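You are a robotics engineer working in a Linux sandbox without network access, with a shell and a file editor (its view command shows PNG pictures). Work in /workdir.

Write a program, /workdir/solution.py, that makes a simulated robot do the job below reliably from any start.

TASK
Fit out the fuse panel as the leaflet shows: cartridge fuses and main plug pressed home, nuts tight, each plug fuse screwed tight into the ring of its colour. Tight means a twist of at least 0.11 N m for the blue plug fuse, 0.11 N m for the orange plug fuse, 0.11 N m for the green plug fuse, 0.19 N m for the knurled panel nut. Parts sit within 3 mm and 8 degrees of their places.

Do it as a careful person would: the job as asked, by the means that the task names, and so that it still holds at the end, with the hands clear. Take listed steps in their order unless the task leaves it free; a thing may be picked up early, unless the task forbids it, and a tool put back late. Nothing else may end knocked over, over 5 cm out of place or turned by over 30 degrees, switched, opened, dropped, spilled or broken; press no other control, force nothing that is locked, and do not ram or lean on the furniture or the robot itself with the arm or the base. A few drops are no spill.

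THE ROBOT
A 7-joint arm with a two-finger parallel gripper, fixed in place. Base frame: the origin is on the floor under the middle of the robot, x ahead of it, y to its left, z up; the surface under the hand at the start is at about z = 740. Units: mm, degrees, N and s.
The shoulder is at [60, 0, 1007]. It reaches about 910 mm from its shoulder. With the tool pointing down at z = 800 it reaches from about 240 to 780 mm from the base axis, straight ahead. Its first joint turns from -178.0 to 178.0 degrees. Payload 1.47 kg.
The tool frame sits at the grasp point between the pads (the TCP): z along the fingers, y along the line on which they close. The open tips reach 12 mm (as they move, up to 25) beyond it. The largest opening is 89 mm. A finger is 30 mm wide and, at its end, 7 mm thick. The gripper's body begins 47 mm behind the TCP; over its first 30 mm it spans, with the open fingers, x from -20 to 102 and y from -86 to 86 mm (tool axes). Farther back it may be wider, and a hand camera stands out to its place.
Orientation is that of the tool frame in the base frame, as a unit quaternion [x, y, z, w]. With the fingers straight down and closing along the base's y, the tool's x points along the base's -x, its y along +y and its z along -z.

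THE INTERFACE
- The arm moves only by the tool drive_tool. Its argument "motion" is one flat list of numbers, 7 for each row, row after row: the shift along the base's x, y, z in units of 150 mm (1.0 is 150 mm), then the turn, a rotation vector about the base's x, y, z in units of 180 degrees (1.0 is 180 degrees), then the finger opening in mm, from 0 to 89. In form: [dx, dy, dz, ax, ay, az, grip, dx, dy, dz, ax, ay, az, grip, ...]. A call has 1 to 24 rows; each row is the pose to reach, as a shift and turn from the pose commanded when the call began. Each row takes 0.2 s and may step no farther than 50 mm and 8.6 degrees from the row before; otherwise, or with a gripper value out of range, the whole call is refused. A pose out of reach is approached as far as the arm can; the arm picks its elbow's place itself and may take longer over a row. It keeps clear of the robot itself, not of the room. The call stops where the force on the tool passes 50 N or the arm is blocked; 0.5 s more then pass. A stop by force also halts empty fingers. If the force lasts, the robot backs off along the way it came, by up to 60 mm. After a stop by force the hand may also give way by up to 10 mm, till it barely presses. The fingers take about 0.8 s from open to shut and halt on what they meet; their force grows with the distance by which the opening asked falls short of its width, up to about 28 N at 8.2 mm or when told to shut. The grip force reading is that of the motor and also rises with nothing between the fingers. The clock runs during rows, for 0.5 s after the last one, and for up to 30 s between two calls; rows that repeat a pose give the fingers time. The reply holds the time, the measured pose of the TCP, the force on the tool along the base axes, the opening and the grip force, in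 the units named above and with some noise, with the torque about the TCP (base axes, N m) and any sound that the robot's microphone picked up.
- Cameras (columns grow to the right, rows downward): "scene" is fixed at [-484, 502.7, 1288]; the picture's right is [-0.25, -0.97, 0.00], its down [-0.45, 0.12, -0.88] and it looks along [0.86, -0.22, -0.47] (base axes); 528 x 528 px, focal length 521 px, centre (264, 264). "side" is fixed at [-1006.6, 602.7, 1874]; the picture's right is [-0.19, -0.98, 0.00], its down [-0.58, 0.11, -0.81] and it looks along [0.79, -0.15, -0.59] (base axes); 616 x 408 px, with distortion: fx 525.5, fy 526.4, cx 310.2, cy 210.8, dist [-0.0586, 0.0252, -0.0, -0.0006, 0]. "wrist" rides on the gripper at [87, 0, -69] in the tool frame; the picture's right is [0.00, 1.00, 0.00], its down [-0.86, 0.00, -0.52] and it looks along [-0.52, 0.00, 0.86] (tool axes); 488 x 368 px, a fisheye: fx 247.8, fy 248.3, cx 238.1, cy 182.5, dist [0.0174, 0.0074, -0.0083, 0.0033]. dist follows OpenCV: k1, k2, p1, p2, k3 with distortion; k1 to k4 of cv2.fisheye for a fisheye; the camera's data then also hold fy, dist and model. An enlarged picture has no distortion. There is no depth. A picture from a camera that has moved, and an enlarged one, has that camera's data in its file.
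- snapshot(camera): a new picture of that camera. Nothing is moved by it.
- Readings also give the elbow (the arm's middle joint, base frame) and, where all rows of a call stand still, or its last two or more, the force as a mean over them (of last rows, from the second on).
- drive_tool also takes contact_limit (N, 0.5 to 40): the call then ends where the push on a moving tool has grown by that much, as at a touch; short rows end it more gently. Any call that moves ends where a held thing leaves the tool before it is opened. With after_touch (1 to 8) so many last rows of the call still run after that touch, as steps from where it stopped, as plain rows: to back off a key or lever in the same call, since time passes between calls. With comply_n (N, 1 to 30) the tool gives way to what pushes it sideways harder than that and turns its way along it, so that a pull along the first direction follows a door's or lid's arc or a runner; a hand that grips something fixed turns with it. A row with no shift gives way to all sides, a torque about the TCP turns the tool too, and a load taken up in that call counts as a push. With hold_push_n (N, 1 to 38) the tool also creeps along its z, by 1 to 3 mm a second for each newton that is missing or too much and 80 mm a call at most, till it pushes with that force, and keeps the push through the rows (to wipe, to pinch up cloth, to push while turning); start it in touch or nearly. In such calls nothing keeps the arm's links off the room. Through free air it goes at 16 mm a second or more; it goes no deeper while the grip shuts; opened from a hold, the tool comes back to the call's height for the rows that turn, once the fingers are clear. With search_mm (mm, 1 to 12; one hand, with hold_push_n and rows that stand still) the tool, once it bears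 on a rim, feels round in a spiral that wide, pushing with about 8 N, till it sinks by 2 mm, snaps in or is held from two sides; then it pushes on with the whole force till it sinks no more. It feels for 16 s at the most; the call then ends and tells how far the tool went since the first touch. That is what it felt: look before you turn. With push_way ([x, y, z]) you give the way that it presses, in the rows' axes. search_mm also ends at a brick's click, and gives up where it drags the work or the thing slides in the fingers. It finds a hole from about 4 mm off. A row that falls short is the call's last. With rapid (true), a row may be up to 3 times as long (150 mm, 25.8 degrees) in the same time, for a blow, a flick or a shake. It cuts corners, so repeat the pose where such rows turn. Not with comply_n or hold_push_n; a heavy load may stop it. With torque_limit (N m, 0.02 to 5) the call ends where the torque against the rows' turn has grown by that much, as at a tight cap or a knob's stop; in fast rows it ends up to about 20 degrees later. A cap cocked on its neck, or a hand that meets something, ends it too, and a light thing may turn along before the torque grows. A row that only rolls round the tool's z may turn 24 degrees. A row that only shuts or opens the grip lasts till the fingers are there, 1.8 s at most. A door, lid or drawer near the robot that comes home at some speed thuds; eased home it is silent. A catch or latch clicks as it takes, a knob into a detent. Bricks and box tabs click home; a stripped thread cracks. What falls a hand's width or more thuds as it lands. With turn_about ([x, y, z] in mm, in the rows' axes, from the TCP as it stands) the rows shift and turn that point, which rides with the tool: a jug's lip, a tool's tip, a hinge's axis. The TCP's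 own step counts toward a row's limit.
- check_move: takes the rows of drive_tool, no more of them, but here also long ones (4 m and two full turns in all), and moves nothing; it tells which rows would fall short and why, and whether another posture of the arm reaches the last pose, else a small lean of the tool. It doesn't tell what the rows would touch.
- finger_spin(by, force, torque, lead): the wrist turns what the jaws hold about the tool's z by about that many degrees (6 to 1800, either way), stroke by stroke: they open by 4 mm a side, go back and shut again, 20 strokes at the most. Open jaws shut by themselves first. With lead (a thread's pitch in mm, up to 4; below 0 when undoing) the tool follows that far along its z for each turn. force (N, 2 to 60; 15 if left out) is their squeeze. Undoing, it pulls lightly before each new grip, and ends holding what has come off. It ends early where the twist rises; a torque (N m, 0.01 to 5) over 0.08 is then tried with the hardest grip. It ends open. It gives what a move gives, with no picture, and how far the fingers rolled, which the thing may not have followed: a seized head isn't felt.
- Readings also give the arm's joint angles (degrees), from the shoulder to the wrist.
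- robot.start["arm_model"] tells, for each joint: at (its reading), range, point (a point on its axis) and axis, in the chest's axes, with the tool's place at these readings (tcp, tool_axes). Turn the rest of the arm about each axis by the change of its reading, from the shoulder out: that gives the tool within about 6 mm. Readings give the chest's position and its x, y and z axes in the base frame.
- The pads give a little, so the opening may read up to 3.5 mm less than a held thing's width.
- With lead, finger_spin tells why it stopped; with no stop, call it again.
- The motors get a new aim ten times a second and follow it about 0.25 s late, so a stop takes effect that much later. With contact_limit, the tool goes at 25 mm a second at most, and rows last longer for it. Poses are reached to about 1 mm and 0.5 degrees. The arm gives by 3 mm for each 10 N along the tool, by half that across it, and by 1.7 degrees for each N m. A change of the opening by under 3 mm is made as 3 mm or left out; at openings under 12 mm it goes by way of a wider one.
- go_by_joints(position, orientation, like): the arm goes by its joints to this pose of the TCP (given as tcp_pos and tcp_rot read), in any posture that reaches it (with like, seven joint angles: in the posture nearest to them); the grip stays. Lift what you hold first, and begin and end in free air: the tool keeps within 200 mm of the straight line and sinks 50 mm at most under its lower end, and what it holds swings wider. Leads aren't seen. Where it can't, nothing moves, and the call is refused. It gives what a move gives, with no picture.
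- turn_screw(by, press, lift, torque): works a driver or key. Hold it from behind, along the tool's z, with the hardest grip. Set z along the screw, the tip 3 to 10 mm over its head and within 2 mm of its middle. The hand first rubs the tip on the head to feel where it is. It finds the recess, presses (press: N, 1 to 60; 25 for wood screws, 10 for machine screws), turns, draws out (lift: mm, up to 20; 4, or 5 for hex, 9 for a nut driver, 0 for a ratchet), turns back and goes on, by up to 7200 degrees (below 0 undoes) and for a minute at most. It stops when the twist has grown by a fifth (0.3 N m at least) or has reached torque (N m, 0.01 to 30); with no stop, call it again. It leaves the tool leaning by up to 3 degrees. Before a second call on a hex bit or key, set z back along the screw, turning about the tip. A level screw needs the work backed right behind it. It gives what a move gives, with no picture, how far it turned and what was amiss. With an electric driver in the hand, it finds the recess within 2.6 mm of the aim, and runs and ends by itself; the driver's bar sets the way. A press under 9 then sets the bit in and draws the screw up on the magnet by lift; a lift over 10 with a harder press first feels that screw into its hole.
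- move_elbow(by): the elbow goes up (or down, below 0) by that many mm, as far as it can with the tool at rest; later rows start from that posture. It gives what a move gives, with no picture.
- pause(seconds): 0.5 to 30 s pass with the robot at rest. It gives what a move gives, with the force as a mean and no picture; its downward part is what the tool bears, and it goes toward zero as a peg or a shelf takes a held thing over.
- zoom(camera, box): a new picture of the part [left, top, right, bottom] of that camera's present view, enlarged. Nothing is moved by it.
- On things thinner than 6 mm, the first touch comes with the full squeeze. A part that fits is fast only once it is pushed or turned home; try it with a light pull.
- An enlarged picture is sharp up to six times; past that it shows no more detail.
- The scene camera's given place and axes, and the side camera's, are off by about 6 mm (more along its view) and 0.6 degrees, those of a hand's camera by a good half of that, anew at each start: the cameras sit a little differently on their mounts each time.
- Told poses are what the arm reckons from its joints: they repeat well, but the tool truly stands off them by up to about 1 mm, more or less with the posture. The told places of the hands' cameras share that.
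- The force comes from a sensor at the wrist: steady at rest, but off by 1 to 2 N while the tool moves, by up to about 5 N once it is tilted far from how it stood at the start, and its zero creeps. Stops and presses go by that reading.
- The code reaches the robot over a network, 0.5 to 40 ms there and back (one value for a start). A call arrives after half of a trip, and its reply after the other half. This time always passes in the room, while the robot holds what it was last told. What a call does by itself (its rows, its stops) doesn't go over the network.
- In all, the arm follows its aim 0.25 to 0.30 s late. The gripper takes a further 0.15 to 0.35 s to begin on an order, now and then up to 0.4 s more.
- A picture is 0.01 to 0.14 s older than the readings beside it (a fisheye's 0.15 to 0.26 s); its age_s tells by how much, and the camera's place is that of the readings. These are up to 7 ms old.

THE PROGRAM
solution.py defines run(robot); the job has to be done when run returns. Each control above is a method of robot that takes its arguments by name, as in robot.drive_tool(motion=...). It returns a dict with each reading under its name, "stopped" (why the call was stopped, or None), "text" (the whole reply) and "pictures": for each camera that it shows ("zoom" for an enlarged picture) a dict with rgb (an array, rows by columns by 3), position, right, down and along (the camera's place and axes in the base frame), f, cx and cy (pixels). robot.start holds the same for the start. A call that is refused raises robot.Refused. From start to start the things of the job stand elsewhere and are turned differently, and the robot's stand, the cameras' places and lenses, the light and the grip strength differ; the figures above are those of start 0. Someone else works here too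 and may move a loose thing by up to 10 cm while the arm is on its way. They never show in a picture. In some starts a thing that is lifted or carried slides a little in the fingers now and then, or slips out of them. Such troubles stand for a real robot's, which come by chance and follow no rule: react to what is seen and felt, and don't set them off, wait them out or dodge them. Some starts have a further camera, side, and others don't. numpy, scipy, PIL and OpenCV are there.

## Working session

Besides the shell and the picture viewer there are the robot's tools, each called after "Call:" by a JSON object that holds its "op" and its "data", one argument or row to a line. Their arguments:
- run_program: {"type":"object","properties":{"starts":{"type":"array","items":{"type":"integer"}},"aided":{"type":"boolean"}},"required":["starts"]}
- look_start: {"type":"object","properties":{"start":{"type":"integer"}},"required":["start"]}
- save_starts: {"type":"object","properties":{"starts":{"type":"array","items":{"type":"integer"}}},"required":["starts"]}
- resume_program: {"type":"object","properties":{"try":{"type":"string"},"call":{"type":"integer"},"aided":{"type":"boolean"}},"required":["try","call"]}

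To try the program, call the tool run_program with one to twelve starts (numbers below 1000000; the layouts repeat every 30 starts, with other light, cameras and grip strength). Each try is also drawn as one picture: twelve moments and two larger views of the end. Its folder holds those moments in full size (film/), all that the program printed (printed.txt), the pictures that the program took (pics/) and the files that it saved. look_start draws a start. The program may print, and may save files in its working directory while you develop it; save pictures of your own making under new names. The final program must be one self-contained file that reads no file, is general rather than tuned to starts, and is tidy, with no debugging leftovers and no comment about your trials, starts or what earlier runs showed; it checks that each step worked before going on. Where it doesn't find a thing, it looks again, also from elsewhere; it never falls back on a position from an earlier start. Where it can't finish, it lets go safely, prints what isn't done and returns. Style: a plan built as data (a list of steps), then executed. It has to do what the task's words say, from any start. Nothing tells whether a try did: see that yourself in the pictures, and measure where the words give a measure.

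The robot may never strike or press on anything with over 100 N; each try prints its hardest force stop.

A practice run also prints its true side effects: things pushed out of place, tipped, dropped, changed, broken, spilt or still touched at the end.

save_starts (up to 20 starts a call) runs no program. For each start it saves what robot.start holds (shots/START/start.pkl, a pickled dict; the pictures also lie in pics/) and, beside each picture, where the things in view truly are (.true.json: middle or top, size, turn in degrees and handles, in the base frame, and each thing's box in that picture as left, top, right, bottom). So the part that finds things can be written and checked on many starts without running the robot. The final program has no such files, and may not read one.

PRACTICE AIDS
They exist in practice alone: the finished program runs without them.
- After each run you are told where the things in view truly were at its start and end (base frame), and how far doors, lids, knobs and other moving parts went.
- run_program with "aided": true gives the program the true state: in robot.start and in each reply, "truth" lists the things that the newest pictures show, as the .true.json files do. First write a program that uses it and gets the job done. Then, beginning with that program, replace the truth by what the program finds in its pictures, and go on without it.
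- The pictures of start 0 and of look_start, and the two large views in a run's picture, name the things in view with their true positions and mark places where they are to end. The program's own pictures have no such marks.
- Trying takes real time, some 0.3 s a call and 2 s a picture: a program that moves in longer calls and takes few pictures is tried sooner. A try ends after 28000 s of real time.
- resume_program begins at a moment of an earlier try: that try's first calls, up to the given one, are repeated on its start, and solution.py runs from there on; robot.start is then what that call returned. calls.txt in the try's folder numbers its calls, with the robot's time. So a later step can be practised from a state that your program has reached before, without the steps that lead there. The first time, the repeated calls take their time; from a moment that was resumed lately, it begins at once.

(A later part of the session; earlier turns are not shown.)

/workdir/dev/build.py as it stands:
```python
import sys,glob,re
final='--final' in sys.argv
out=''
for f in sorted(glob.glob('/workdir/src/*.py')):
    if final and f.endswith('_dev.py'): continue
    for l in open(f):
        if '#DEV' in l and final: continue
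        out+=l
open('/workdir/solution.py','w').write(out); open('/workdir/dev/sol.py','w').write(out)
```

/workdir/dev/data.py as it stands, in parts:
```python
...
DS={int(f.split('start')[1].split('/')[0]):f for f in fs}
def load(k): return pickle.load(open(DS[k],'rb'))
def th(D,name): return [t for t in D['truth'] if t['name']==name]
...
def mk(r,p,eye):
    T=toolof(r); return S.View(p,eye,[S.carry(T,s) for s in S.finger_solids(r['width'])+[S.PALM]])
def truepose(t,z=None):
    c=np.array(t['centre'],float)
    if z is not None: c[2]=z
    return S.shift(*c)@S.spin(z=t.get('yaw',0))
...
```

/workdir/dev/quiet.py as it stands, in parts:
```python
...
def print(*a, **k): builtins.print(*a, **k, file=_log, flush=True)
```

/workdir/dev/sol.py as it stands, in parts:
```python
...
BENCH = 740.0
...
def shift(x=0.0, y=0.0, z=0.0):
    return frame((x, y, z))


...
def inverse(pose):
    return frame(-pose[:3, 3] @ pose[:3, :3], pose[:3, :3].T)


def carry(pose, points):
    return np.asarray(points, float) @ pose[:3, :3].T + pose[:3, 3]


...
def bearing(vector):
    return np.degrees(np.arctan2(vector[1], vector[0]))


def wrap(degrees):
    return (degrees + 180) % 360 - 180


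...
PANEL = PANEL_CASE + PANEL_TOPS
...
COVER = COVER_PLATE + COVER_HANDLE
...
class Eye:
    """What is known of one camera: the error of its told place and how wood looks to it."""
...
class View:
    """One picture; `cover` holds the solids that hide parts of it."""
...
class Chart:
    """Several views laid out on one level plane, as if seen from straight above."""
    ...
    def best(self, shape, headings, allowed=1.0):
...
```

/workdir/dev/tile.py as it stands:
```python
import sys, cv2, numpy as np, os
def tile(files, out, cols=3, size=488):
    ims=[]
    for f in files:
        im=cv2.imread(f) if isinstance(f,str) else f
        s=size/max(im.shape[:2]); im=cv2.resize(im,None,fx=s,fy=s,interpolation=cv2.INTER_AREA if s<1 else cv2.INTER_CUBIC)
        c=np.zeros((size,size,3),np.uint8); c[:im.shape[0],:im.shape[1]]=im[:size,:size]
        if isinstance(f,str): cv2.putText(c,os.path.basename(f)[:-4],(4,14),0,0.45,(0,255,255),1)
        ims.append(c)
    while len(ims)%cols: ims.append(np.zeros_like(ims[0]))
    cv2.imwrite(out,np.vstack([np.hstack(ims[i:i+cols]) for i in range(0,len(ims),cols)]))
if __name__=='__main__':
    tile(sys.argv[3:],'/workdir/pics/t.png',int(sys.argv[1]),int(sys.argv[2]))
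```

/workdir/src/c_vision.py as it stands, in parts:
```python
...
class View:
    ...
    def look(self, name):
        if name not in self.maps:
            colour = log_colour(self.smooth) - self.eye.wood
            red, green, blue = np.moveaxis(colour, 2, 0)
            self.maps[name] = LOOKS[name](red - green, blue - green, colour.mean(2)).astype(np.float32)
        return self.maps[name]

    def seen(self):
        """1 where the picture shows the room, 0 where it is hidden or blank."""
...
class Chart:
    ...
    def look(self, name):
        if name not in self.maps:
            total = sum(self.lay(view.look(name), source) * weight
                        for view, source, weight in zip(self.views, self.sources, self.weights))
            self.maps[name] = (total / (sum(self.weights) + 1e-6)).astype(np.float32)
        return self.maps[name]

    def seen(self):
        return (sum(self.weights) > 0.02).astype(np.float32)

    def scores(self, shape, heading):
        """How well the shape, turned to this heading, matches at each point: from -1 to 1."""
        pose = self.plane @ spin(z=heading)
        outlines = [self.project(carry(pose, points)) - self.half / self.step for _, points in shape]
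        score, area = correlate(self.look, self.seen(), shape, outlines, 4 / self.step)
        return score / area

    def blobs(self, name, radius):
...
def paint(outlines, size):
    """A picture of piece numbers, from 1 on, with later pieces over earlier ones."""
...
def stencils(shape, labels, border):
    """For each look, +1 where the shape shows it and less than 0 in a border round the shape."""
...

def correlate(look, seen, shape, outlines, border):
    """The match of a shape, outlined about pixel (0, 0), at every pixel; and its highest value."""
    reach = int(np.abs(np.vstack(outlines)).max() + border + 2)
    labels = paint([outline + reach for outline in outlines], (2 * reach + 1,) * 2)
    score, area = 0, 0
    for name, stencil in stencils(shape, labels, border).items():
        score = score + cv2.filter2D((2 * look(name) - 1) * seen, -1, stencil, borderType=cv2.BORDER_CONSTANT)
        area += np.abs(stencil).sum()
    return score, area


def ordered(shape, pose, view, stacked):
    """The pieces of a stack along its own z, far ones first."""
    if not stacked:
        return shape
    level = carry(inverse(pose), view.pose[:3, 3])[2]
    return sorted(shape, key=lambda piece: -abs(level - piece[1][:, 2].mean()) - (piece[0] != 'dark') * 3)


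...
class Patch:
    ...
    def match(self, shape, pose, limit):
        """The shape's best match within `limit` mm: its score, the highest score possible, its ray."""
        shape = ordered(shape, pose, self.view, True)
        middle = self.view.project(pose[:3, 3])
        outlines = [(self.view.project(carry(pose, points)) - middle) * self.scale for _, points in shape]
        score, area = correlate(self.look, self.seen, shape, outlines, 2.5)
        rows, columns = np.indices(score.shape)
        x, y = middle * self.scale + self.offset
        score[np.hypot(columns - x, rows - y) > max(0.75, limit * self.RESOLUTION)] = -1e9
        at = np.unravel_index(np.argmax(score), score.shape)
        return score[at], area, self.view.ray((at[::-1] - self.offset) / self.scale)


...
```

View /workdir/start0/pics/000_scene.png

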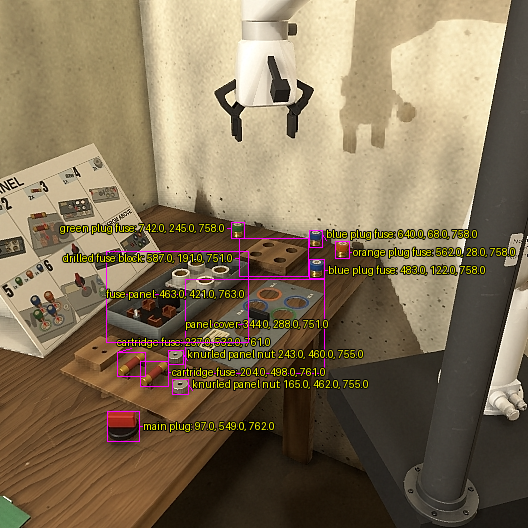

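View /workdir/start0/pics/000_wrist.png

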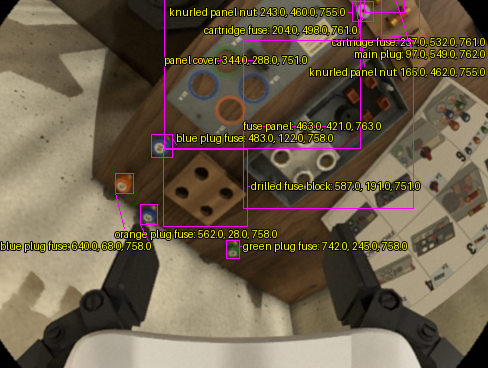

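```bash
cd /workdir; ls -lt dev/*.py | head -20; cat dev/e7.py
```

```text
-rw-r--r-- 1 agent agent  1846 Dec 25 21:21 dev/k7.py
-rw-r--r-- 1 agent agent 25082 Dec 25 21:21 dev/sol.py
-rw-r--r-- 1 agent agent   878 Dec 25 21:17 dev/k6.py
-rw-r--r-- 1 agent agent   994 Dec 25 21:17 dev/k5.py
-rw-r--r-- 1 agent agent  1570 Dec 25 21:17 dev/data.py
-rw-r--r-- 1 agent agent  2345 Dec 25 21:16 dev/k4.py
-rw-r--r-- 1 agent agent  1231 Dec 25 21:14 dev/k3.py
-rw-r--r-- 1 agent agent   710 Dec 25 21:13 dev/k1.py
-rw-r--r-- 1 agent agent  1693 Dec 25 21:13 dev/k2.py
-rw-r--r-- 1 agent agent  2233 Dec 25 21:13 dev/dims.py
-rw-r--r-- 1 agent agent   320 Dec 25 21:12 dev/build.py
-rw-r--r-- 1 agent agent  1807 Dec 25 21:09 dev/c1.py
-rw-r--r-- 1 agent agent   910 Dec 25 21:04 dev/v4.py
-rw-r--r-- 1 agent agent   870 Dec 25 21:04 dev/v3.py
-rw-r--r-- 1 agent agent   693 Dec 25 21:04 dev/v2.py
-rw-r--r-- 1 agent agent   659 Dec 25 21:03 dev/v1.py
-rw-r--r-- 1 agent agent  1750 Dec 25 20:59 dev/e7.py
-rw-r--r-- 1 agent agent   111 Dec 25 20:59 dev/quiet.py
-rw-r--r-- 1 agent agent  2355 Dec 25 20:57 dev/e6.py
-rw-r--r-- 1 agent agent  2951 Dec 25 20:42 dev/e5.py
def roll(a, deg, grip, rate=24, dz=0, **kw):
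    n = int(np.ceil(abs(deg) / rate)); z = a.R[:, 2]; t = a.r['t']
    rows = [[0, 0, -dz * k / n / 150, *(z * deg * k / n / 180), grip] for k in range(1, n + 1)]
    a.take(a.robot.drive_tool(motion=[float(v) for r in rows for v in r], **kw)); a.grip = grip
    print('roll', deg, rate, dz, kw, 'took', a.r['t'] - t, a.r['joint angles'], a.r['stopped'])
    if a.r['stopped']: a.sync(); return False
    a.R = Rot.from_rotvec(z * deg, degrees=True).as_matrix() @ a.R; a.p = a.p - [0, 0, dz]; return True
_run = run
def run(robot):
    _run(robot)
    if abs(robot.start['tcp_pos'][0] - 29.6) > 1: return
    a = Arm(robot); a.take(robot.pause(seconds=.5)); a.sync(); a.move([250, 330, 950], down(135)); a.move([100, 400, 950], down(170))
    sc = robot.start['pictures']['scene']; out = []
    for yw, g in ((170, 89), (170, 45), (170, 10), (80, 45), (-10, 45)):
        a.move(R=down(yw), grip=g, hold=5)
        v = np.array([sc['right'], sc['down'], sc['along']]) @ (a.pos + [0, 0, 150] - sc['position']); u = v[:2] / v[2] * sc['f'] + 264; h = 200 / v[2] * sc['f']
        out.append((a.r, robot.zoom(camera='scene', box=[int(max(0, u[0] - h)), int(max(0, u[1] - h)), int(u[0] + h), int(u[1] + h)])['pictures']['zoom']))
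    pickle.dump(out, open('hand.pkl', 'wb'))
    a.move([400, 400, 950], down(45)); a.move(R=down(135))
    for kw in (dict(), dict(torque_limit=.12), dict(rate=12, torque_limit=.12), dict(rate=8.5, torque_limit=.12), dict(rate=8.5), dict(rapid=True, dz=2), dict(rapid=True, dz=2, torque_limit=.12), dict(rate=18, dz=1.8, torque_limit=.12), dict(rate=18, dz=1.8)):
        try:
            roll(a, 180, 45, **kw); roll(a, -180, 45)
        except robot.Refused as e: print(kw, e)
```

```bash
cd /workdir/dev; cat > s1.py <<'E'
from data import *
import json,glob
for k in range(20):
    T={}
    for f in glob.glob(f'/workdir/shots/{k}/pics/*.true.json'):
        for t in json.load(open(f))['things']: T[(t['name'],tuple(t['centre']))]=t
    st=pickle.load(open(f'/workdir/shots/{k}/start.pkl','rb'))
    p=[t for t in T.values() if t['name']=='fuse panel'][0]; P=truepose(p,740); I=S.inverse(P)
    s=f"{k} P{p['centre'][:2]} {p['yaw']} tcp{np.round(S.carry(I,st['tcp_pos']))} cams {list(st['pictures'])}\n   "
    for t in sorted(T.values(),key=lambda t:t['name']):
        if t['name'] in('fuse panel',): continue
        c=S.carry(I,t['centre']); s+=f"{t['name'].split()[0][:4]}{t['name'].split()[-1][:3]}({c[0]:.0f},{c[1]:.0f},{c[2]:.0f}"+(f" t{t['tilt']}" if t['tilt']>3 else '')+(f" y{S.wrap(t['yaw']-p['yaw']):.0f}" if any(w in t['name'] for w in('cover','board','block','leaf','cartr')) else '')+") "
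    print(s)
E
python3 s1.py
```

```text
0 P[463.0, 421.0] -45.0 tcp[  76. -151.  346.] cams ['scene', 'wrist', 'side']
   bluefus(226,-197,18) bluefus(375,-124,18) cartfus(-238,-129,21 t8 y0) cartfus(-238,-81,21 t8 y0) drilblo(250,-75,11 y0) greefus(322,73,18) knurnut(-183,-128,15) knurnut(-240,-182,15) mainplu(-349,-168,22) oranfus(348,-208,18) panecov(10,-178,11 y-1) 
1 P[675.0, 20.0] -90.0 tcp[ 284. -211.  248.] cams ['scene', 'wrist', 'side']
   bluefus(353,-98,18) bluefus(282,-195,18) cartfus(-257,-112,21 t8 y-3) cartfus(-255,-65,21 t8 y-3) drilblo(250,-75,11 y0) greefus(221,62,18) knurnut(-204,161,7) knurnut(-378,-117,7) mainplu(-309,91,22) oranfus(365,-15,18) panecov(-14,-182,11 y3) Traceback (most recent call last):
  File "/workdir/dev/s1.py", line 8, in <module>
    p=[t for t in T.values() if t['name']=='fuse panel'][0]; P=truepose(p,740); I=S.inverse(P)
      ~~~~~~~~~~~~~~~~~~~~~~~~~~~~~~~~~~~~~~~~~~~~~~~~~~^^^
IndexError: list index out of range
```

```bash
cd /workdir/dev; cat e6.py; sed -i 's/^    p=\[t for t in T.values() if t\[.name.\]==.fuse panel.\]\[0\]/    if k in DS: T={(t["name"],tuple(t["centre"])):t for t in load(k)["truth"]}\n    if not any(t["name"]=="fuse panel" for t in T.values()): print(k,"no panel",st["tcp_pos"],list(st["pictures"])); continue\n&/' s1.py; python3 s1.py; ls ../shots/2/pics
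```

```text
def yaw(a): return np.degrees(np.arctan2(a.rot[1, 0], a.rot[0, 0]))
def run(robot):
    t0 = time.time()
    a = Arm(robot); T = robot.start['truth']; out = []; seen = {}
    C = thing(T, 'panel cover'); py = (round(C['yaw'] / 45) * 45 + 135) % 180 - 135; RP = Rz(py)
    O = np.array(C['centre']) + RP @ [-10, 175, 0]; O[2] = 740
    W = lambda x, y, z: O + RP @ [x, y, z]
    def note(r):
        for t in r.get('truth', []): seen[(t['name'], tuple(t['centre']))] = t
    note(robot.start)
    a.move(a.p + RP @ [-90, -20, 0], grip=50); a.show('retreat')
    y0 = 180 if a.r['joint angles'][6] < 0 else -180; p0 = a.p.copy(); S = W(-50, -200, 310)
    for k in (1, 2, 3): a.move(p0 + (S - p0) * k / 3, down(y0 + (py + 90 - y0) * k / 3))
    a.show('safe'); print(a.r['elbow'])
    h = np.degrees(np.arctan2(S[1], S[0] - 60))
    a.joints(S, down(py + 90), [h, 0, 0, 110, 0, 80, h - py - 90]); a.show('posture'); print(a.r['elbow'])
    for x in (-300, -50, 200):
        R = down(py + 90, 31); a.move(W(x, -20, 380) - R @ [87, 0, -69], R, grip=89, hold=1); a.show('survey')
        r = robot.snapshot(camera='wrist'); note(r); out.append(('survey', a.r, r['pictures']['wrist']))
    P = [t for t in seen.values() if t['name'] == 'fuse panel']
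    if P: O = np.array(P[0]['centre']); O[2] = 740
    def view(tag, X, yw, tilt, dist, half):
        R = down(yw, tilt); p = np.array(X) - dist * (R @ [-0.518, 0, 0.856]) - R @ [87, 0, -69]
        q = (p - O) @ RP; p = W(min(q[0], 290), min(q[1], 40), max(q[2], 130))
        a.move(p, R, hold=1)
        if 'out of reach' in a.r['text']: a.sync()
        a.show(tag); out.append((tag, a.r, a.zoom_at(X, half)))
    view('calib', W(0, 0, 30), py + 90, 31, 260, 140)
    view('calib', W(-10, 0, 30), py, 0, 240, 120)
    view('calib', W(-10, 0, 30), py + 90, 0, 240, 130)
    view('calib', W(-10, 0, 30), py + 180, 0, 240, 120)
    L = [t for t in seen.values() if t['name'] in ('cartridge fuse', 'knurled panel nut', 'main plug', 'panel cover') or 'plug fuse' in t['name']]
    L.sort(key=lambda t: (np.array(t['centre']) - O) @ RP[:, 0])
    for t in L:
        view(t['name'], t['centre'], py + 180, 0, 240, 140 if 'cover' in t['name'] else 45); out[-1] += (t,)
    pickle.dump(dict(views=out, truth=list(seen.values()), start=robot.start), open('data.pkl', 'wb'))
    print('time', t0, time.time() - t0)
000_scene.json
000_scene.png
000_scene.true.json
000_side.json
000_side.png
000_side.true.json
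000_wrist.json
000_wrist.png
000_wrist.true.jsonTraceback (most recent call last):
  File "/workdir/dev/s1.py", line 14, in <module>
    c=S.carry(I,t['centre']); s+=f"{t['name'].split()[0][:4]}{t['name'].split()[-1][:3]}({c[0]:.0f},{c[1]:.0f},{c[2]:.0f}"+(f" t{t['tilt']}" if t['tilt']>3 else '')+(f" y{S.wrap(t['yaw']-p['yaw']):.0f}" if any(w in t['name'] for w in('cover','board','block','leaf','cartr')) else '')+") "
                                                                                                                                                ~^^^^^^^^
KeyError: 'tilt'
```

```bash
cd /workdir/dev; sed -i "s/if t\['tilt'\]>3/if t.get('tilt',0)>3/; s/t\['yaw'\]-p/t.get('yaw',0)-p/" s1.py; python3 s1.py
```

```text
0 P[463.0, 421.0] -45.0 tcp[  76. -151.  346.] cams ['scene', 'wrist', 'side']
   bluefus(226,-197,18) bluefus(375,-124,18) cartfus(-238,-129,21 t8 y0) cartfus(-238,-81,21 t8 y0) drilblo(250,-75,11 y0) fuselea(-95,217,133 y11) fuseboa(-238,-100,12 y0) greewal(-533,-117,1) greetop(-568,-117,1) greefus(322,73,18) knurnut(-183,-128,15) knurnut(-240,-182,15) mainplu(-349,-168,22) oranfus(348,-208,18) panecov(10,-178,11 y-1) projcar(-470,55,9) 
1 P[675.0, 20.0] -90.0 tcp[ 284. -211.  248.] cams ['scene', 'wrist', 'side']
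   bluefus(353,-98,18) bluefus(282,-195,18) cartfus(-257,-112,21 t8 y-3) cartfus(-255,-65,21 t8 y-3) drilblo(250,-75,11 y0) fuselea(80,254,133 y13) fuseboa(-256,-84,12 y-3) greeear(-617,-34,1) greewal(-533,-117,1) greewal(-604,-117,1) greetop(-568,-117,1) greefus(221,62,18) knurnut(-204,161,7) knurnut(-378,-117,7) mainplu(-309,91,22) oranfus(365,-15,18) panecov(-14,-182,11 y3) projcar(-470,55,9) 
2 P[499.0, 385.0] -45.0 tcp[ 241. -293.  315.] cams ['scene', 'wrist', 'side']
   bluefus(354,-68,18) bluefus(262,39,18) cartfus(-251,-104,21 t8 y0) cartfus(-251,-56,21 t8 y0) drilblo(249,-75,11 y0) fuselea(105,237,133 y-12) fuseboa(-250,-75,12 y0) greeear(-618,-34,1) greewal(-534,-117,1) greewal(-605,-117,1) greetop(-569,-117,1) greefus(265,-169,18) knurnut(-203,-235,7) knurnut(-361,-105,7) mainplu(-169,149,22) oranfus(360,-4,18) panecov(-2,-169,11 y7) projcar(-471,55,9) 
3 no panel [195.2, 365.7, 1088.6] ['scene', 'wrist', 'side']
4 P[499.0, 385.0] -45.0 tcp[ 322. -274.  268.] cams ['scene', 'wrist', 'side']
   bluefus(209,-209,18) bluefus(301,57,18) cartfus(-240,-124,21 t8 y4) cartfus(-243,-76,21 t8 y4) drilblo(249,-75,11 y0) fuselea(-25,226,133 y-14) fuseboa(-242,-95,12 y4) greeear(-618,-34,1) greewal(-534,-117,1) greewal(-605,-117,1) greetop(-569,-117,1) greefus(286,-197,18) knurnut(-407,-199,7) knurnut(-380,-46,7) mainplu(-320,84,22) oranfus(359,-36,18) panecov(-1,-184,11 y0) projcar(-471,55,9) 
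5 no panel [-12.8, 446.7, 1090.1] ['scene', 'wrist', 'side']
6 P[534.0, 279.0] -45.0 tcp[ 186. -221.  277.] cams ['scene', 'wrist', 'side']
   bluefus(335,-197,18) bluefus(227,-234,18) cartfus(-250,-103,21 t8 y0) cartfus(-250,-57,21 t8 y0) drilblo(250,-75,11 y0) fuselea(21,244,133 y12) fuseboa(-250,-75,12 y0) greewal(-534,-117,1) greewal(-605,-117,1) greetop(-569,-117,1) greefus(203,39,18) knurnut(-339,-93,7) knurnut(-263,124,7) mainplu(-211,112,18 t125) oranfus(363,-39,18) panecov(7,-170,11 y174) projcar(-471,55,9) 
7 P[605.0, 350.0] -45.0 tcp[  -3. -352.  353.] cams ['scene', 'wrist', 'side']
   bluefus(331,-178,18) bluefus(235,-223,18) cartfus(-250,-105,21 t8 y0) cartfus(-250,-57,21 t8 y0) drilblo(250,-76,11 y0) fuselea(-28,231,133 y-6) fuseboa(-250,-75,12 y0) greewal(-533,-117,1) greewal(-604,-117,1) greetop(-569,-117,1) greefus(352,-96,15 t80) knurnut(-213,73,7) knurnut(-185,-39,11 t53) mainplu(-221,-223,22) oranfus(230,78,18) panecov(15,-166,11 y3) projcar(-470,54,9) 
8 P[499.0, 385.0] -45.0 tcp[ -54. -239.  265.] cams ['scene', 'wrist', 'side']
   bluefus(328,-187,18) bluefus(288,32,18) cartfus(-279,-91,21 t8 y7) cartfus(-284,-42,21 t8 y7) drilblo(249,-75,11 y0) fuselea(31,239,133 y-15) fuseboa(-282,-62,12 y7) greeear(-618,-34,1) greewal(-534,-117,1) greewal(-605,-117,1) greetop(-569,-117,1) greefus(363,-90,18) knurnut(-235,-230,7) knurnut(-348,42,15) mainplu(-298,-247,22) oranfus(360,-2,18) panecov(1,-178,11 y3) projcar(-471,55,9) 
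9 P[392.0, 421.0] -45.0 tcp[-126. -123.  295.] cams ['scene', 'wrist', 'side']
   bluefus(345,-16,18) bluefus(204,-191,18) cartfus(-250,-104,21 t8 y0) cartfus(-250,-56,21 t8 y0) drilblo(250,-75,11 y0) fuselea(-115,233,133 y7) fuseboa(-249,-75,12 y0) greeear(-617,-34,1) greewal(-532,-117,1) greewal(-603,-117,1) greetop(-568,-117,1) greefus(337,-183,18) knurnut(-255,-214,7) knurnut(-330,-86,7) mainplu(-351,65,18 t125) oranfus(217,161,18) panecov(-22,-169,11 y1) projcar(-470,55,9) 
10 P[463.0, 350.0] -45.0 tcp[-120. -145.  266.] cams ['scene', 'wrist', 'side']
   bluefus(281,-194,18) bluefus(362,0,18) cartfus(-250,-104,21 t8 y0) cartfus(-250,-56,21 t8 y0) drilblo(250,-75,11 y0) fuselea(21,231,133 y-10) fuseboa(-250,-75,12 y0) greeear(-617,-35,1) greewal(-533,-117,1) greewal(-604,-117,1) greetop(-568,-117,1) greefus(281,129,18) knurnut(-183,30,9 t11) knurnut(-384,-42,7) mainplu(-305,129,22) oranfus(361,-105,18) panecov(-22,-182,11 y0) projcar(-470,55,9) 
11 P[534.0, 491.0] -45.0 tcp[ 212. -363.  281.] cams ['scene', 'wrist', 'side']
   bluefus(225,-110,26) bluefus(257,-182,18) cartfus(-250,-103,21 t8 y0) cartfus(-251,-56,21 t8 y0) drilblo(252,-75,11 y6) fuselea(-44,255,133 y1) fuseboa(-250,-75,12 y0) greeear(-618,-34,1) greewal(-534,-117,1) greewal(-605,-117,1) greetop(-569,-117,1) greefus(349,107,18) knurnut(-355,-106,7) knurnut(-232,-233,7) mainplu(-205,89,22) oranfus(194,-223,18) panecov(-19,-165,11 y2) projcar(-471,55,9) 
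12 P[392.0, 421.0] -45.0 tcp[-222. -291.  334.] cams ['scene', 'wrist', 'side']
   bluefus(361,-126,18) bluefus(369,88,18) cartfus(-267,-139,21 t8 y11) cartfus(-277,-92,21 t8 y11) drilblo(250,-75,11 y0) fuselea(45,252,133 y13) fuseboa(-273,-110,12 y11) greeear(-617,-34,1) greewal(-532,-117,1) greewal(-603,-117,1) greetop(-568,-117,1) greefus(245,33,18) knurnut(-194,35,7) knurnut(-300,-205,15) mainplu(-301,66,22) oranfus(275,-196,18) panecov(3,-178,11 y0) projcar(-470,55,9) 
13 P[463.0, 421.0] -45.0 tcp[  92. -105.  261.] cams ['scene', 'wrist', 'side']
   bluefus(269,-203,18) bluefus(345,76,18) cartfus(-240,-83,21 t8 y-3) cartfus(-237,-35,21 t8 y-3) drilblo(250,-75,11 y0) fuselea(92,225,133 y-3) fuseboa(-238,-54,12 y-3) greewal(-533,-117,1) greewal(-604,-117,1) greetop(-568,-117,1) greefus(249,40,18) knurnut(-342,-231,7) knurnut(-401,-153,7) mainplu(-361,-49,22) oranfus(328,-188,18) panecov(23,-166,11 y-1) projcar(-470,55,9) 
14 P[392.0, 421.0] -45.0 tcp[106. -48. 273.] cams ['scene', 'wrist', 'side']
   bluefus(233,-226,18) bluefus(221,165,18) cartfus(-250,-104,21 t8 y0) cartfus(-250,-56,21 t8 y0) drilblo(250,-75,11 y0) fuselea(-96,212,133 y-2) fuseboa(-249,-75,12 y0) greewal(-532,-117,1) greetop(-568,-117,1) greefus(214,52,18) knurnut(-195,71,7) knurnut(-356,-29,7) mainplu(-228,-222,22) oranfus(366,-144,18) panecov(10,-177,11 y-6) projcar(-470,55,9) 
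15 P[463.0, 491.0] -45.0 tcp[-261. -346.  350.] cams ['scene', 'wrist', 'side']
   bluefus(264,-180,18) bluefus(363,-228,18) cartfus(-254,-136,21 t8 y2) cartfus(-257,-88,21 t8 y2) drilblo(250,-74,11 y0) fuselea(49,237,133 y13) fuseboa(-255,-107,12 y2) greeear(-618,-34,1) greewal(-534,-117,1) greewal(-605,-117,1) greetop(-568,-117,1) greefus(218,30,18) knurnut(-402,-143,7) knurnut(-306,-36,15) mainplu(-299,-214,30) oranfus(187,-188,18) panecov(-11,-168,11 y-3) projcar(-470,56,9) 
16 P[534.0, 350.0] -45.0 tcp[ 138. -340.  344.] cams ['scene', 'wrist', 'side']
   bluefus(304,-187,18) bluefus(185,114,18) cartfus(-239,-133,21 t8 y1) cartfus(-240,-85,21 t8 y1) drilblo(250,-75,11 y0) fuselea(-111,230,133 y10) fuseboa(-240,-104,12 y1) greewal(-533,-117,1) greewal(-604,-117,1) greetop(-569,-117,1) greefus(322,-32,19) knurnut(-292,-97,15) knurnut(-289,-176,15) mainplu(-361,-44,22) oranfus(206,1,19) panecov(7,-171,11 y2) projcar(-470,54,9) 
17 P[534.0, 350.0] -45.0 tcp[ 245. -354.  276.] cams ['scene', 'wrist', 'side']
   bluefus(359,-87,18) bluefus(255,-188,18) cartfus(-250,-104,21 t8 y0) cartfus(-250,-57,21 t8 y0) drilblo(250,-75,11 y0) fuselea(66,229,133 y-15) fuseboa(-250,-75,12 y0) greewal(-533,-117,1) greewal(-604,-117,1) greetop(-569,-117,1) greefus(336,114,18) knurnut(-354,-190,7) knurnut(-361,-130,7) mainplu(-188,-225,22) oranfus(338,-233,18) panecov(14,-161,11 y5) projcar(-470,54,9) 
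18 no panel [186.8, 401.3, 1024.5] ['scene', 'wrist', 'side']
19 P[463.0, 491.0] -45.0 tcp[-174. -278.  274.] cams ['scene', 'wrist', 'side']
   bluefus(209,84,18) bluefus(246,-208,18) cartfus(-240,-92,21 t8 y1) cartfus(-241,-45,21 t8 y1) fuseboa(-241,-63,12 y1) greefus(306,-4,18) knurnut(-229,-236,7) knurnut(-363,-62,7) mainplu(-376,-129,22) oranfus(313,-216,18) panecov(14,-154,11 y2) 
```

```bash
cd /workdir/dev; cat > s2.py <<'E'
from data import *
D=load(7); ims=[v[2]['rgb'][:,:,::-1] for v in D['views'][:3]]+[D['start']['pictures'][c]['rgb'][:,:,::-1] for c in('scene','wrist','side')]
tile(ims,'../pics/t.png',3,520)
E
python3 s2.py
```

```text
(no output)
```

View /workdir/pics/t.png

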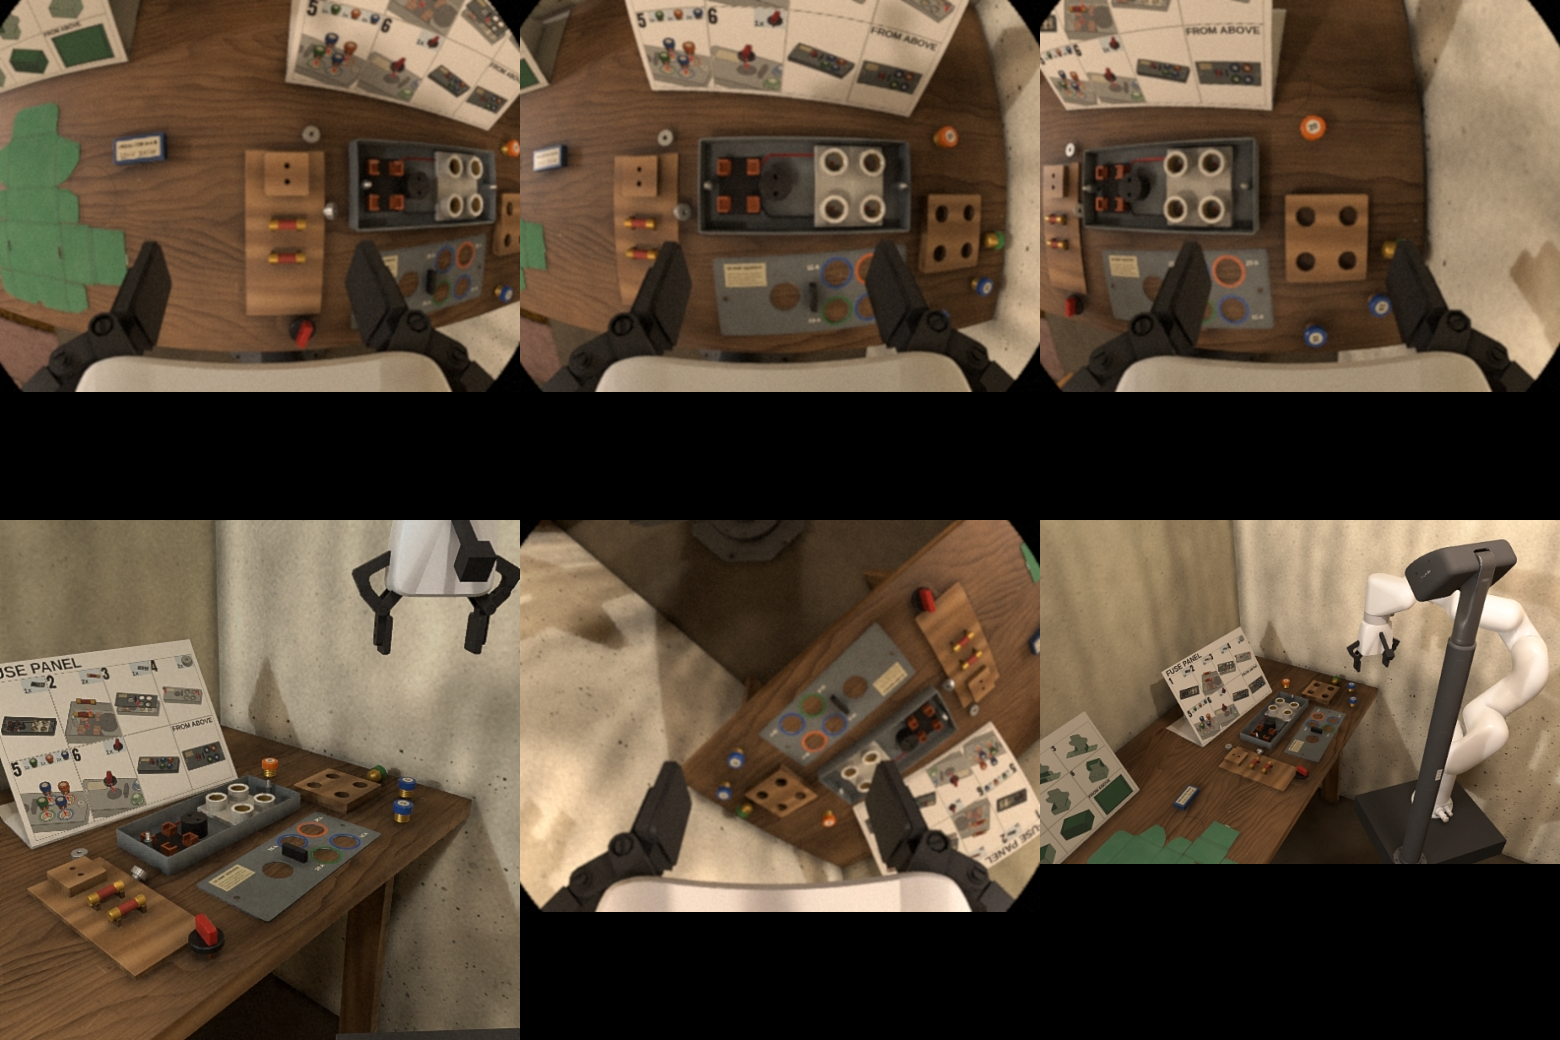

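```bash
cd /workdir/dev; cat > s3.py <<'E'
from data import *
from sol import *
ims=[]
for k in range(20):
    st=pickle.load(open(f'/workdir/shots/{k}/start.pkl','rb')); t0=time.time()
    V={c:(mk(st,p,Eye(p)) if c=='wrist' else View(p,Eye(p))) for c,p in st['pictures'].items() if c!='side'}
    s=f'{k} '
    if k in DS: s+='true %s %s '%(th(load(k),'fuse panel')[0]['centre'][:2],th(load(k),'fuse panel')[0]['yaw'])
    for names in(['wrist'],['scene'],['wrist','scene']):
        C=Chart([V[n] for n in names],shift(400,200,BENCH+25),(500,600),5)
        sc,P=C.best(PANEL,range(0,360,10)); s+='| %.2f %s %.0f '%(sc,P[:2,3].round(),bearing(P[:3,0]))
    C=Chart(list(V.values()),shift(400,200,BENCH+3),(500,600),5)
    sc,P=C.best(COVER,range(0,360,10)); s+='| cover %.2f %s %.0f '%(sc,P[:2,3].round(),bearing(P[:3,0]))
    print(s,'%.1f'%(time.time()-t0))
    if k in(3,5,18): ims+=[st['pictures'][c]['rgb'][:,:,::-1] for c in('scene','wrist')]
tile(ims,'../pics/t.png',4,390)
E
python3 s3.py
```

```text
0 true [463.0, 421.0] -45.0 | 0.24 [225. 180.] 140 | 0.36 [-95. 340.] 180 | 0.36 [-95. 340.] 180 | cover 0.70 [ 750. -335.] 0  2.0
1 true [675.0, 20.0] -90.0 | 0.20 [ 325. -295.] -90 | 0.33 [225. 320.] 140 | 0.33 [225. 320.] 140 | cover 0.70 [490.  35.] -90  1.9
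2 true [499.0, 385.0] -45.0 | 0.29 [320. -45.] -140 | 0.31 [ 65. 115.] -90 | 0.31 [ 65. 115.] -90 | cover 0.73 [380. 270.] -40  2.1
3 | 0.40 [100.  90.] -90 | 0.31 [-95. 245.] 180 | 0.32 [95. 90.] -90 | cover 0.70 [ 750. -335.] 0  1.9
4 true [499.0, 385.0] -45.0 | 0.22 [360. -90.] -140 | 0.36 [-95. 315.] 180 | 0.36 [-95. 315.] 180 | cover 0.70 [ 750. -335.] 0  1.7
5 | 0.31 [-95. 435.] 180 | 0.36 [-95. 300.] 180 | 0.30 [-95. 435.] 180 | cover 0.69 [835.  55.] -90  1.7
6 true [534.0, 279.0] -45.0 | 0.33 [525. 285.] -40 | 0.27 [100. 110.] -90 | 0.27 [100. 110.] -90 | cover 0.70 [ 835. -250.] -90  1.7
7 true [605.0, 350.0] -45.0 | 0.35 [200.  80.] 180 | 0.29 [145. 235.] 180 | 0.19 [415.  25.] -50 | cover 0.70 [500. 220.] -40  1.7
8 true [499.0, 385.0] -45.0 | 0.33 [140. 135.] 180 | 0.44 [325. 795.] 90 | 0.40 [-35. 530.] 180 | cover 0.38 [785. 735.] 0  1.7
9 true [392.0, 421.0] -45.0 | 0.26 [ 60. 155.] -130 | 0.31 [-95. 250.] 180 | 0.30 [-95. 250.] 180 | cover 0.69 [835.  80.] -90  1.7
10 true [463.0, 350.0] -45.0 | 0.31 [465. 355.] -40 | 0.24 [-65. 220.] 180 | 0.24 [-65. 220.] 180 | cover 0.69 [ 750. -145.] 0  1.8
11 true [534.0, 491.0] -45.0 | 0.21 [295.  50.] -150 | 0.23 [-40. 335.] 130 | 0.23 [-40. 335.] 130 | cover 0.69 [ 835. -250.] -90  1.8
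12 true [392.0, 421.0] -45.0 | 0.42 [25. 90.] -90 | 0.36 [-95. 290.] 180 | 0.35 [-95. 295.] 180 | cover 0.71 [95. 75.] 90  1.8
13 true [463.0, 421.0] -45.0 | 0.15 [460. 420.] -40 | 0.28 [-60. 235.] 180 | 0.28 [-60. 235.] 180 | cover 0.69 [835.  -5.] 90  1.8
14 true [392.0, 421.0] -45.0 | 0.19 [785. 260.] -50 | 0.32 [690. 425.] 90 | 0.30 [-70. 215.] 180 | cover 0.71 [265. 295.] -50  1.8
15 true [463.0, 491.0] -45.0 | 0.36 [-95. 425.] 180 | 0.36 [-95. 375.] 180 | 0.35 [-95. 425.] 180 | cover 0.70 [85. 90.] 90  1.9
16 true [534.0, 350.0] -45.0 | 0.35 [240.  20.] 180 | 0.32 [-20. 190.] -140 | 0.32 [-20. 190.] -140 | cover 0.70 [ 835. -250.] -90  1.8
17 true [534.0, 350.0] -45.0 | 0.32 [315. -30.] 180 | 0.31 [-95. 270.] 180 | 0.31 [-95. 270.] 180 | cover 0.70 [ 835. -250.] -90  1.8
18 | 0.36 [180. 190.] -90 | 0.32 [ 30. 330.] 90 | 0.33 [ 45. 400.] 180 | cover 0.69 [ 835. -250.] 90  1.8
19 | 0.36 [ 85. 100.] -90 | 0.28 [-95. 270.] 180 | 0.31 [ 45. 100.] -90 | cover 0.69 [835.  75.] -90  1.8
```

View /workdir/pics/t.png

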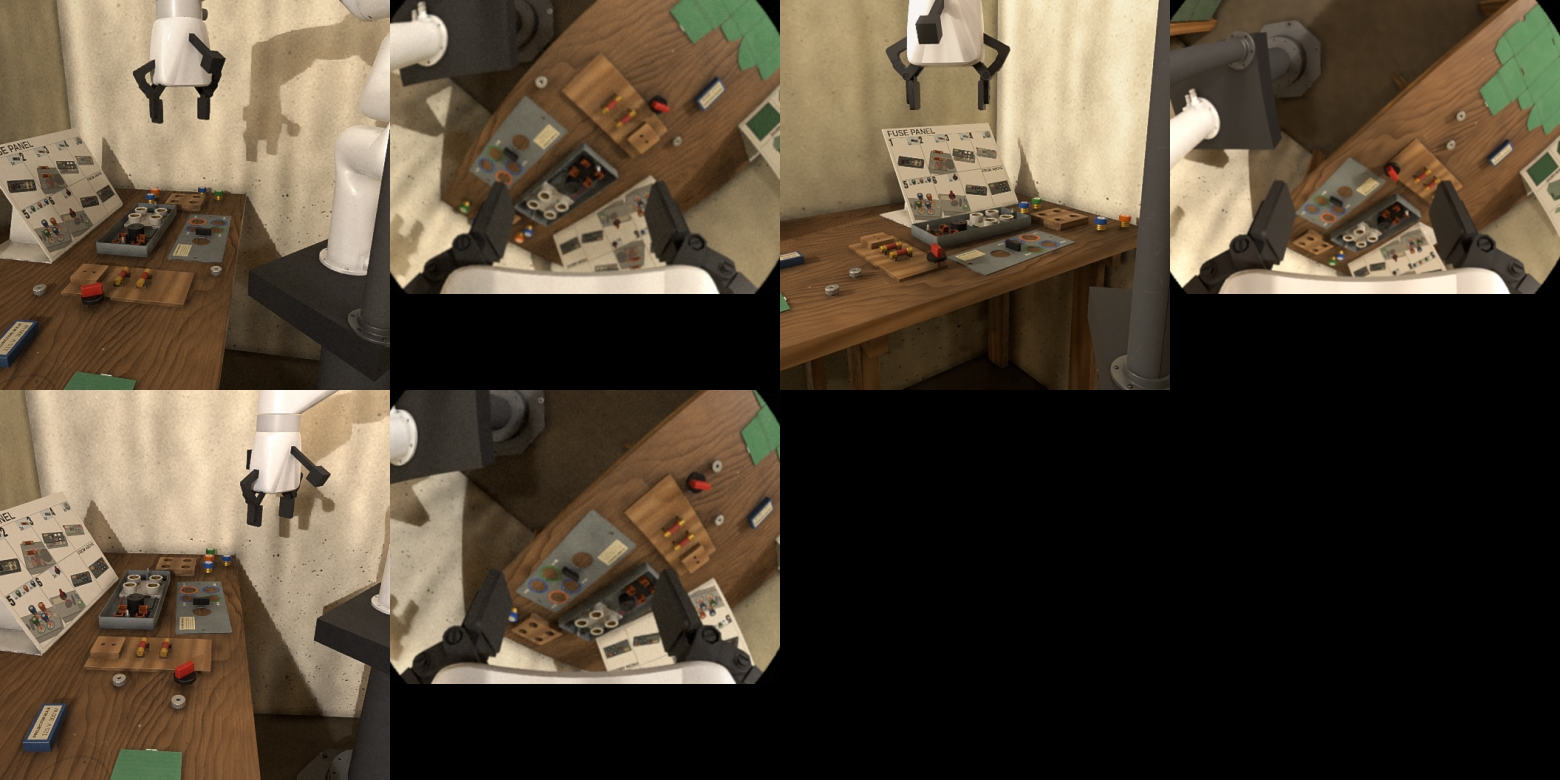

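```bash
cd /workdir; python3 - <<'E'
import re
s=open('src/c_vision.py').read()
old=s[s.index("def correlate("):s.index("def ordered(")]
new='''def correlate(look, seen, shape, outlines, border):
    """For each look of a shape outlined about pixel (0, 0): its match at every pixel, and the most it can be."""
    reach = int(np.abs(np.vstack(outlines)).max() + border + 2)
    labels = paint([outline + reach for outline in outlines], (2 * reach + 1,) * 2)
    return [(cv2.filter2D((2 * look(name) - 1) * seen, -1, stencil, borderType=cv2.BORDER_CONSTANT),
             np.abs(stencil).sum())
            for name, stencil in stencils(shape, labels, border).items() if stencil.any()]


'''
s=s.replace(old,new)
s=s.replace('''        score, area = correlate(self.look, self.seen(), shape, outlines, 4 / self.step)
        return score / area
''','''        matches = correlate(self.look, self.seen(), shape, outlines, 6 / self.step)
        return np.mean([score / area for score, area in matches], axis=0)
''')
s=s.replace('''        score, area = correlate(self.look, self.seen, shape, outlines, 2.5)
''','''        score, area = map(sum, zip(*correlate(self.look, self.seen, shape, outlines, 2.5)))
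''')
open('src/c_vision.py','w').write(s)
E
python3 dev/build.py; cd dev; cat > s3.py <<'E'
from data import *
from sol import *
ims=[]
for k in range(20):
    st=pickle.load(open(f'/workdir/shots/{k}/start.pkl','rb')); t0=time.time()
    V={c:(mk(st,p,Eye(p)) if c=='wrist' else View(p,Eye(p))) for c,p in st['pictures'].items() if c!='side'}
    s=f'{k} '
    if k in DS: s+='true %s %s '%(th(load(k),'fuse panel')[0]['centre'][:2],th(load(k),'fuse panel')[0]['yaw'])
    for names in(['wrist'],['scene']):
        C=Chart([V[n] for n in names],shift(400,200,BENCH+25),(500,600),5)
        sc,P=C.best(PANEL,range(0,360,10)); s+='| %.2f %s %.0f '%(sc,P[:2,3].round(),bearing(P[:3,0]))
        C=Chart([V[n] for n in names],shift(400,200,BENCH+3),(500,600),5)
        sc,P=C.best(COVER,range(0,360,10)); s+=' cover %.2f %s %.0f '%(sc,P[:2,3].round(),bearing(P[:3,0]))
    print(s,'%.1f'%(time.time()-t0))
E
python3 s3.py
```

```text
0 true [463.0, 421.0] -45.0 | 0.24 [900. 150.] 180  cover 0.39 [790. -75.] 80 | 0.23 [ 840. -400.] 90  cover 0.54 [-65.  60.] 160  1.8
1 true [675.0, 20.0] -90.0 | 0.26 [560. 105.] 180  cover 0.49 [490.  40.] -90 | 0.21 [ 230. -340.] 0  cover 0.50 [140. -45.] 140  1.8
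2 true [499.0, 385.0] -45.0 | 0.24 [ 705. -400.] 90  cover 0.39 [475. 450.] 150 | 0.24 [ 900. -340.] 180  cover 0.47 [385. 265.] -40  1.7
3 | 0.32 [500. 320.] -40  cover 0.54 [ 5. 55.] 160 | 0.23 [ 900. -340.] 180  cover 0.47 [765. 635.] 100  1.7
4 true [499.0, 385.0] -45.0 | 0.24 [900.  30.] 180  cover 0.37 [ 815. -220.] -90 | 0.23 [900. 415.] 180  cover 0.55 [130.  -5.] -160  1.8
5 | 0.25 [450. 485.] -50  cover 0.39 [-60.  20.] 180 | 0.23 [900. 740.] 180  cover 0.44 [355. 365.] -40  1.8
6 true [534.0, 279.0] -45.0 | 0.25 [525. 285.] -40  cover 0.58 [410. 160.] 130 | 0.24 [  70. -155.] 0  cover 0.54 [115. -80.] 180  1.8
7 true [605.0, 350.0] -45.0 | 0.24 [ 715. -400.] 90  cover 0.38 [ 745. -235.] 70 | 0.23 [ 900. -205.] 180  cover 0.48 [505. 220.] -40  1.9
8 true [499.0, 385.0] -45.0 | 0.30 [495. 380.] -40  cover 0.54 [ 770. -210.] 10 | 0.51 [330. 795.] 90  cover 0.11 [450. 765.] -120  1.8
9 true [392.0, 421.0] -45.0 | 0.33 [390. 425.] -40  cover 0.50 [130.  20.] -130 | 0.23 [ 630. -400.] 90  cover 0.44 [845. 770.] 50  1.9
10 true [463.0, 350.0] -45.0 | 0.32 [460. 350.] -40  cover 0.63 [695. -80.] 50 | 0.23 [ 900. -130.] 180  cover 0.54 [885. -50.] 40  1.8
11 true [534.0, 491.0] -45.0 | 0.24 [ 740. -400.] 90  cover 0.40 [400. 380.] -40 | 0.27 [100. 115.] 0  cover 0.52 [ 30. 230.] -130  1.7
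12 true [392.0, 421.0] -45.0 | 0.26 [380. 420.] -50  cover 0.62 [ -50. -100.] -140 | 0.23 [ 900. -305.] 180  cover 0.43 [275. 295.] -40  1.6
13 true [463.0, 421.0] -45.0 | 0.29 [465. 420.] -40  cover 0.39 [780. -20.] 70 | 0.25 [120.  30.] 0  cover 0.48 [130.   0.] -170  1.6
14 true [392.0, 421.0] -45.0 | 0.24 [ 900. -340.] 180  cover 0.40 [755.  10.] 60 | 0.23 [ 900. -340.] 180  cover 0.44 [270. 290.] -50  1.6
15 true [463.0, 491.0] -45.0 | 0.26 [ -5. -50.] 0  cover 0.57 [ -20. -100.] -140 | 0.23 [ 900. -340.] 180  cover 0.52 [885. 535.] -40  1.5
16 true [534.0, 350.0] -45.0 | 0.24 [ 645. -400.] 90  cover 0.42 [415. 225.] -40 | 0.24 [900.  30.] 180  cover 0.60 [130.  25.] -160  1.5
17 true [534.0, 350.0] -45.0 | 0.23 [ 600. -400.] 90  cover 0.42 [430. 230.] -40 | 0.24 [900.  30.] 180  cover 0.42 [-55. 230.] -60  1.5
18 | 0.24 [470.  80.] -90  cover 0.53 [90. 80.] -160 | 0.24 [-50. 400.] 0  cover 0.60 [-35. 285.] -130  1.5
19 | 0.22 [460. 495.] -40  cover 0.51 [  0. 130.] 150 | 0.27 [95. 90.] 0  cover 0.50 [75. 85.] -140  1.5
```

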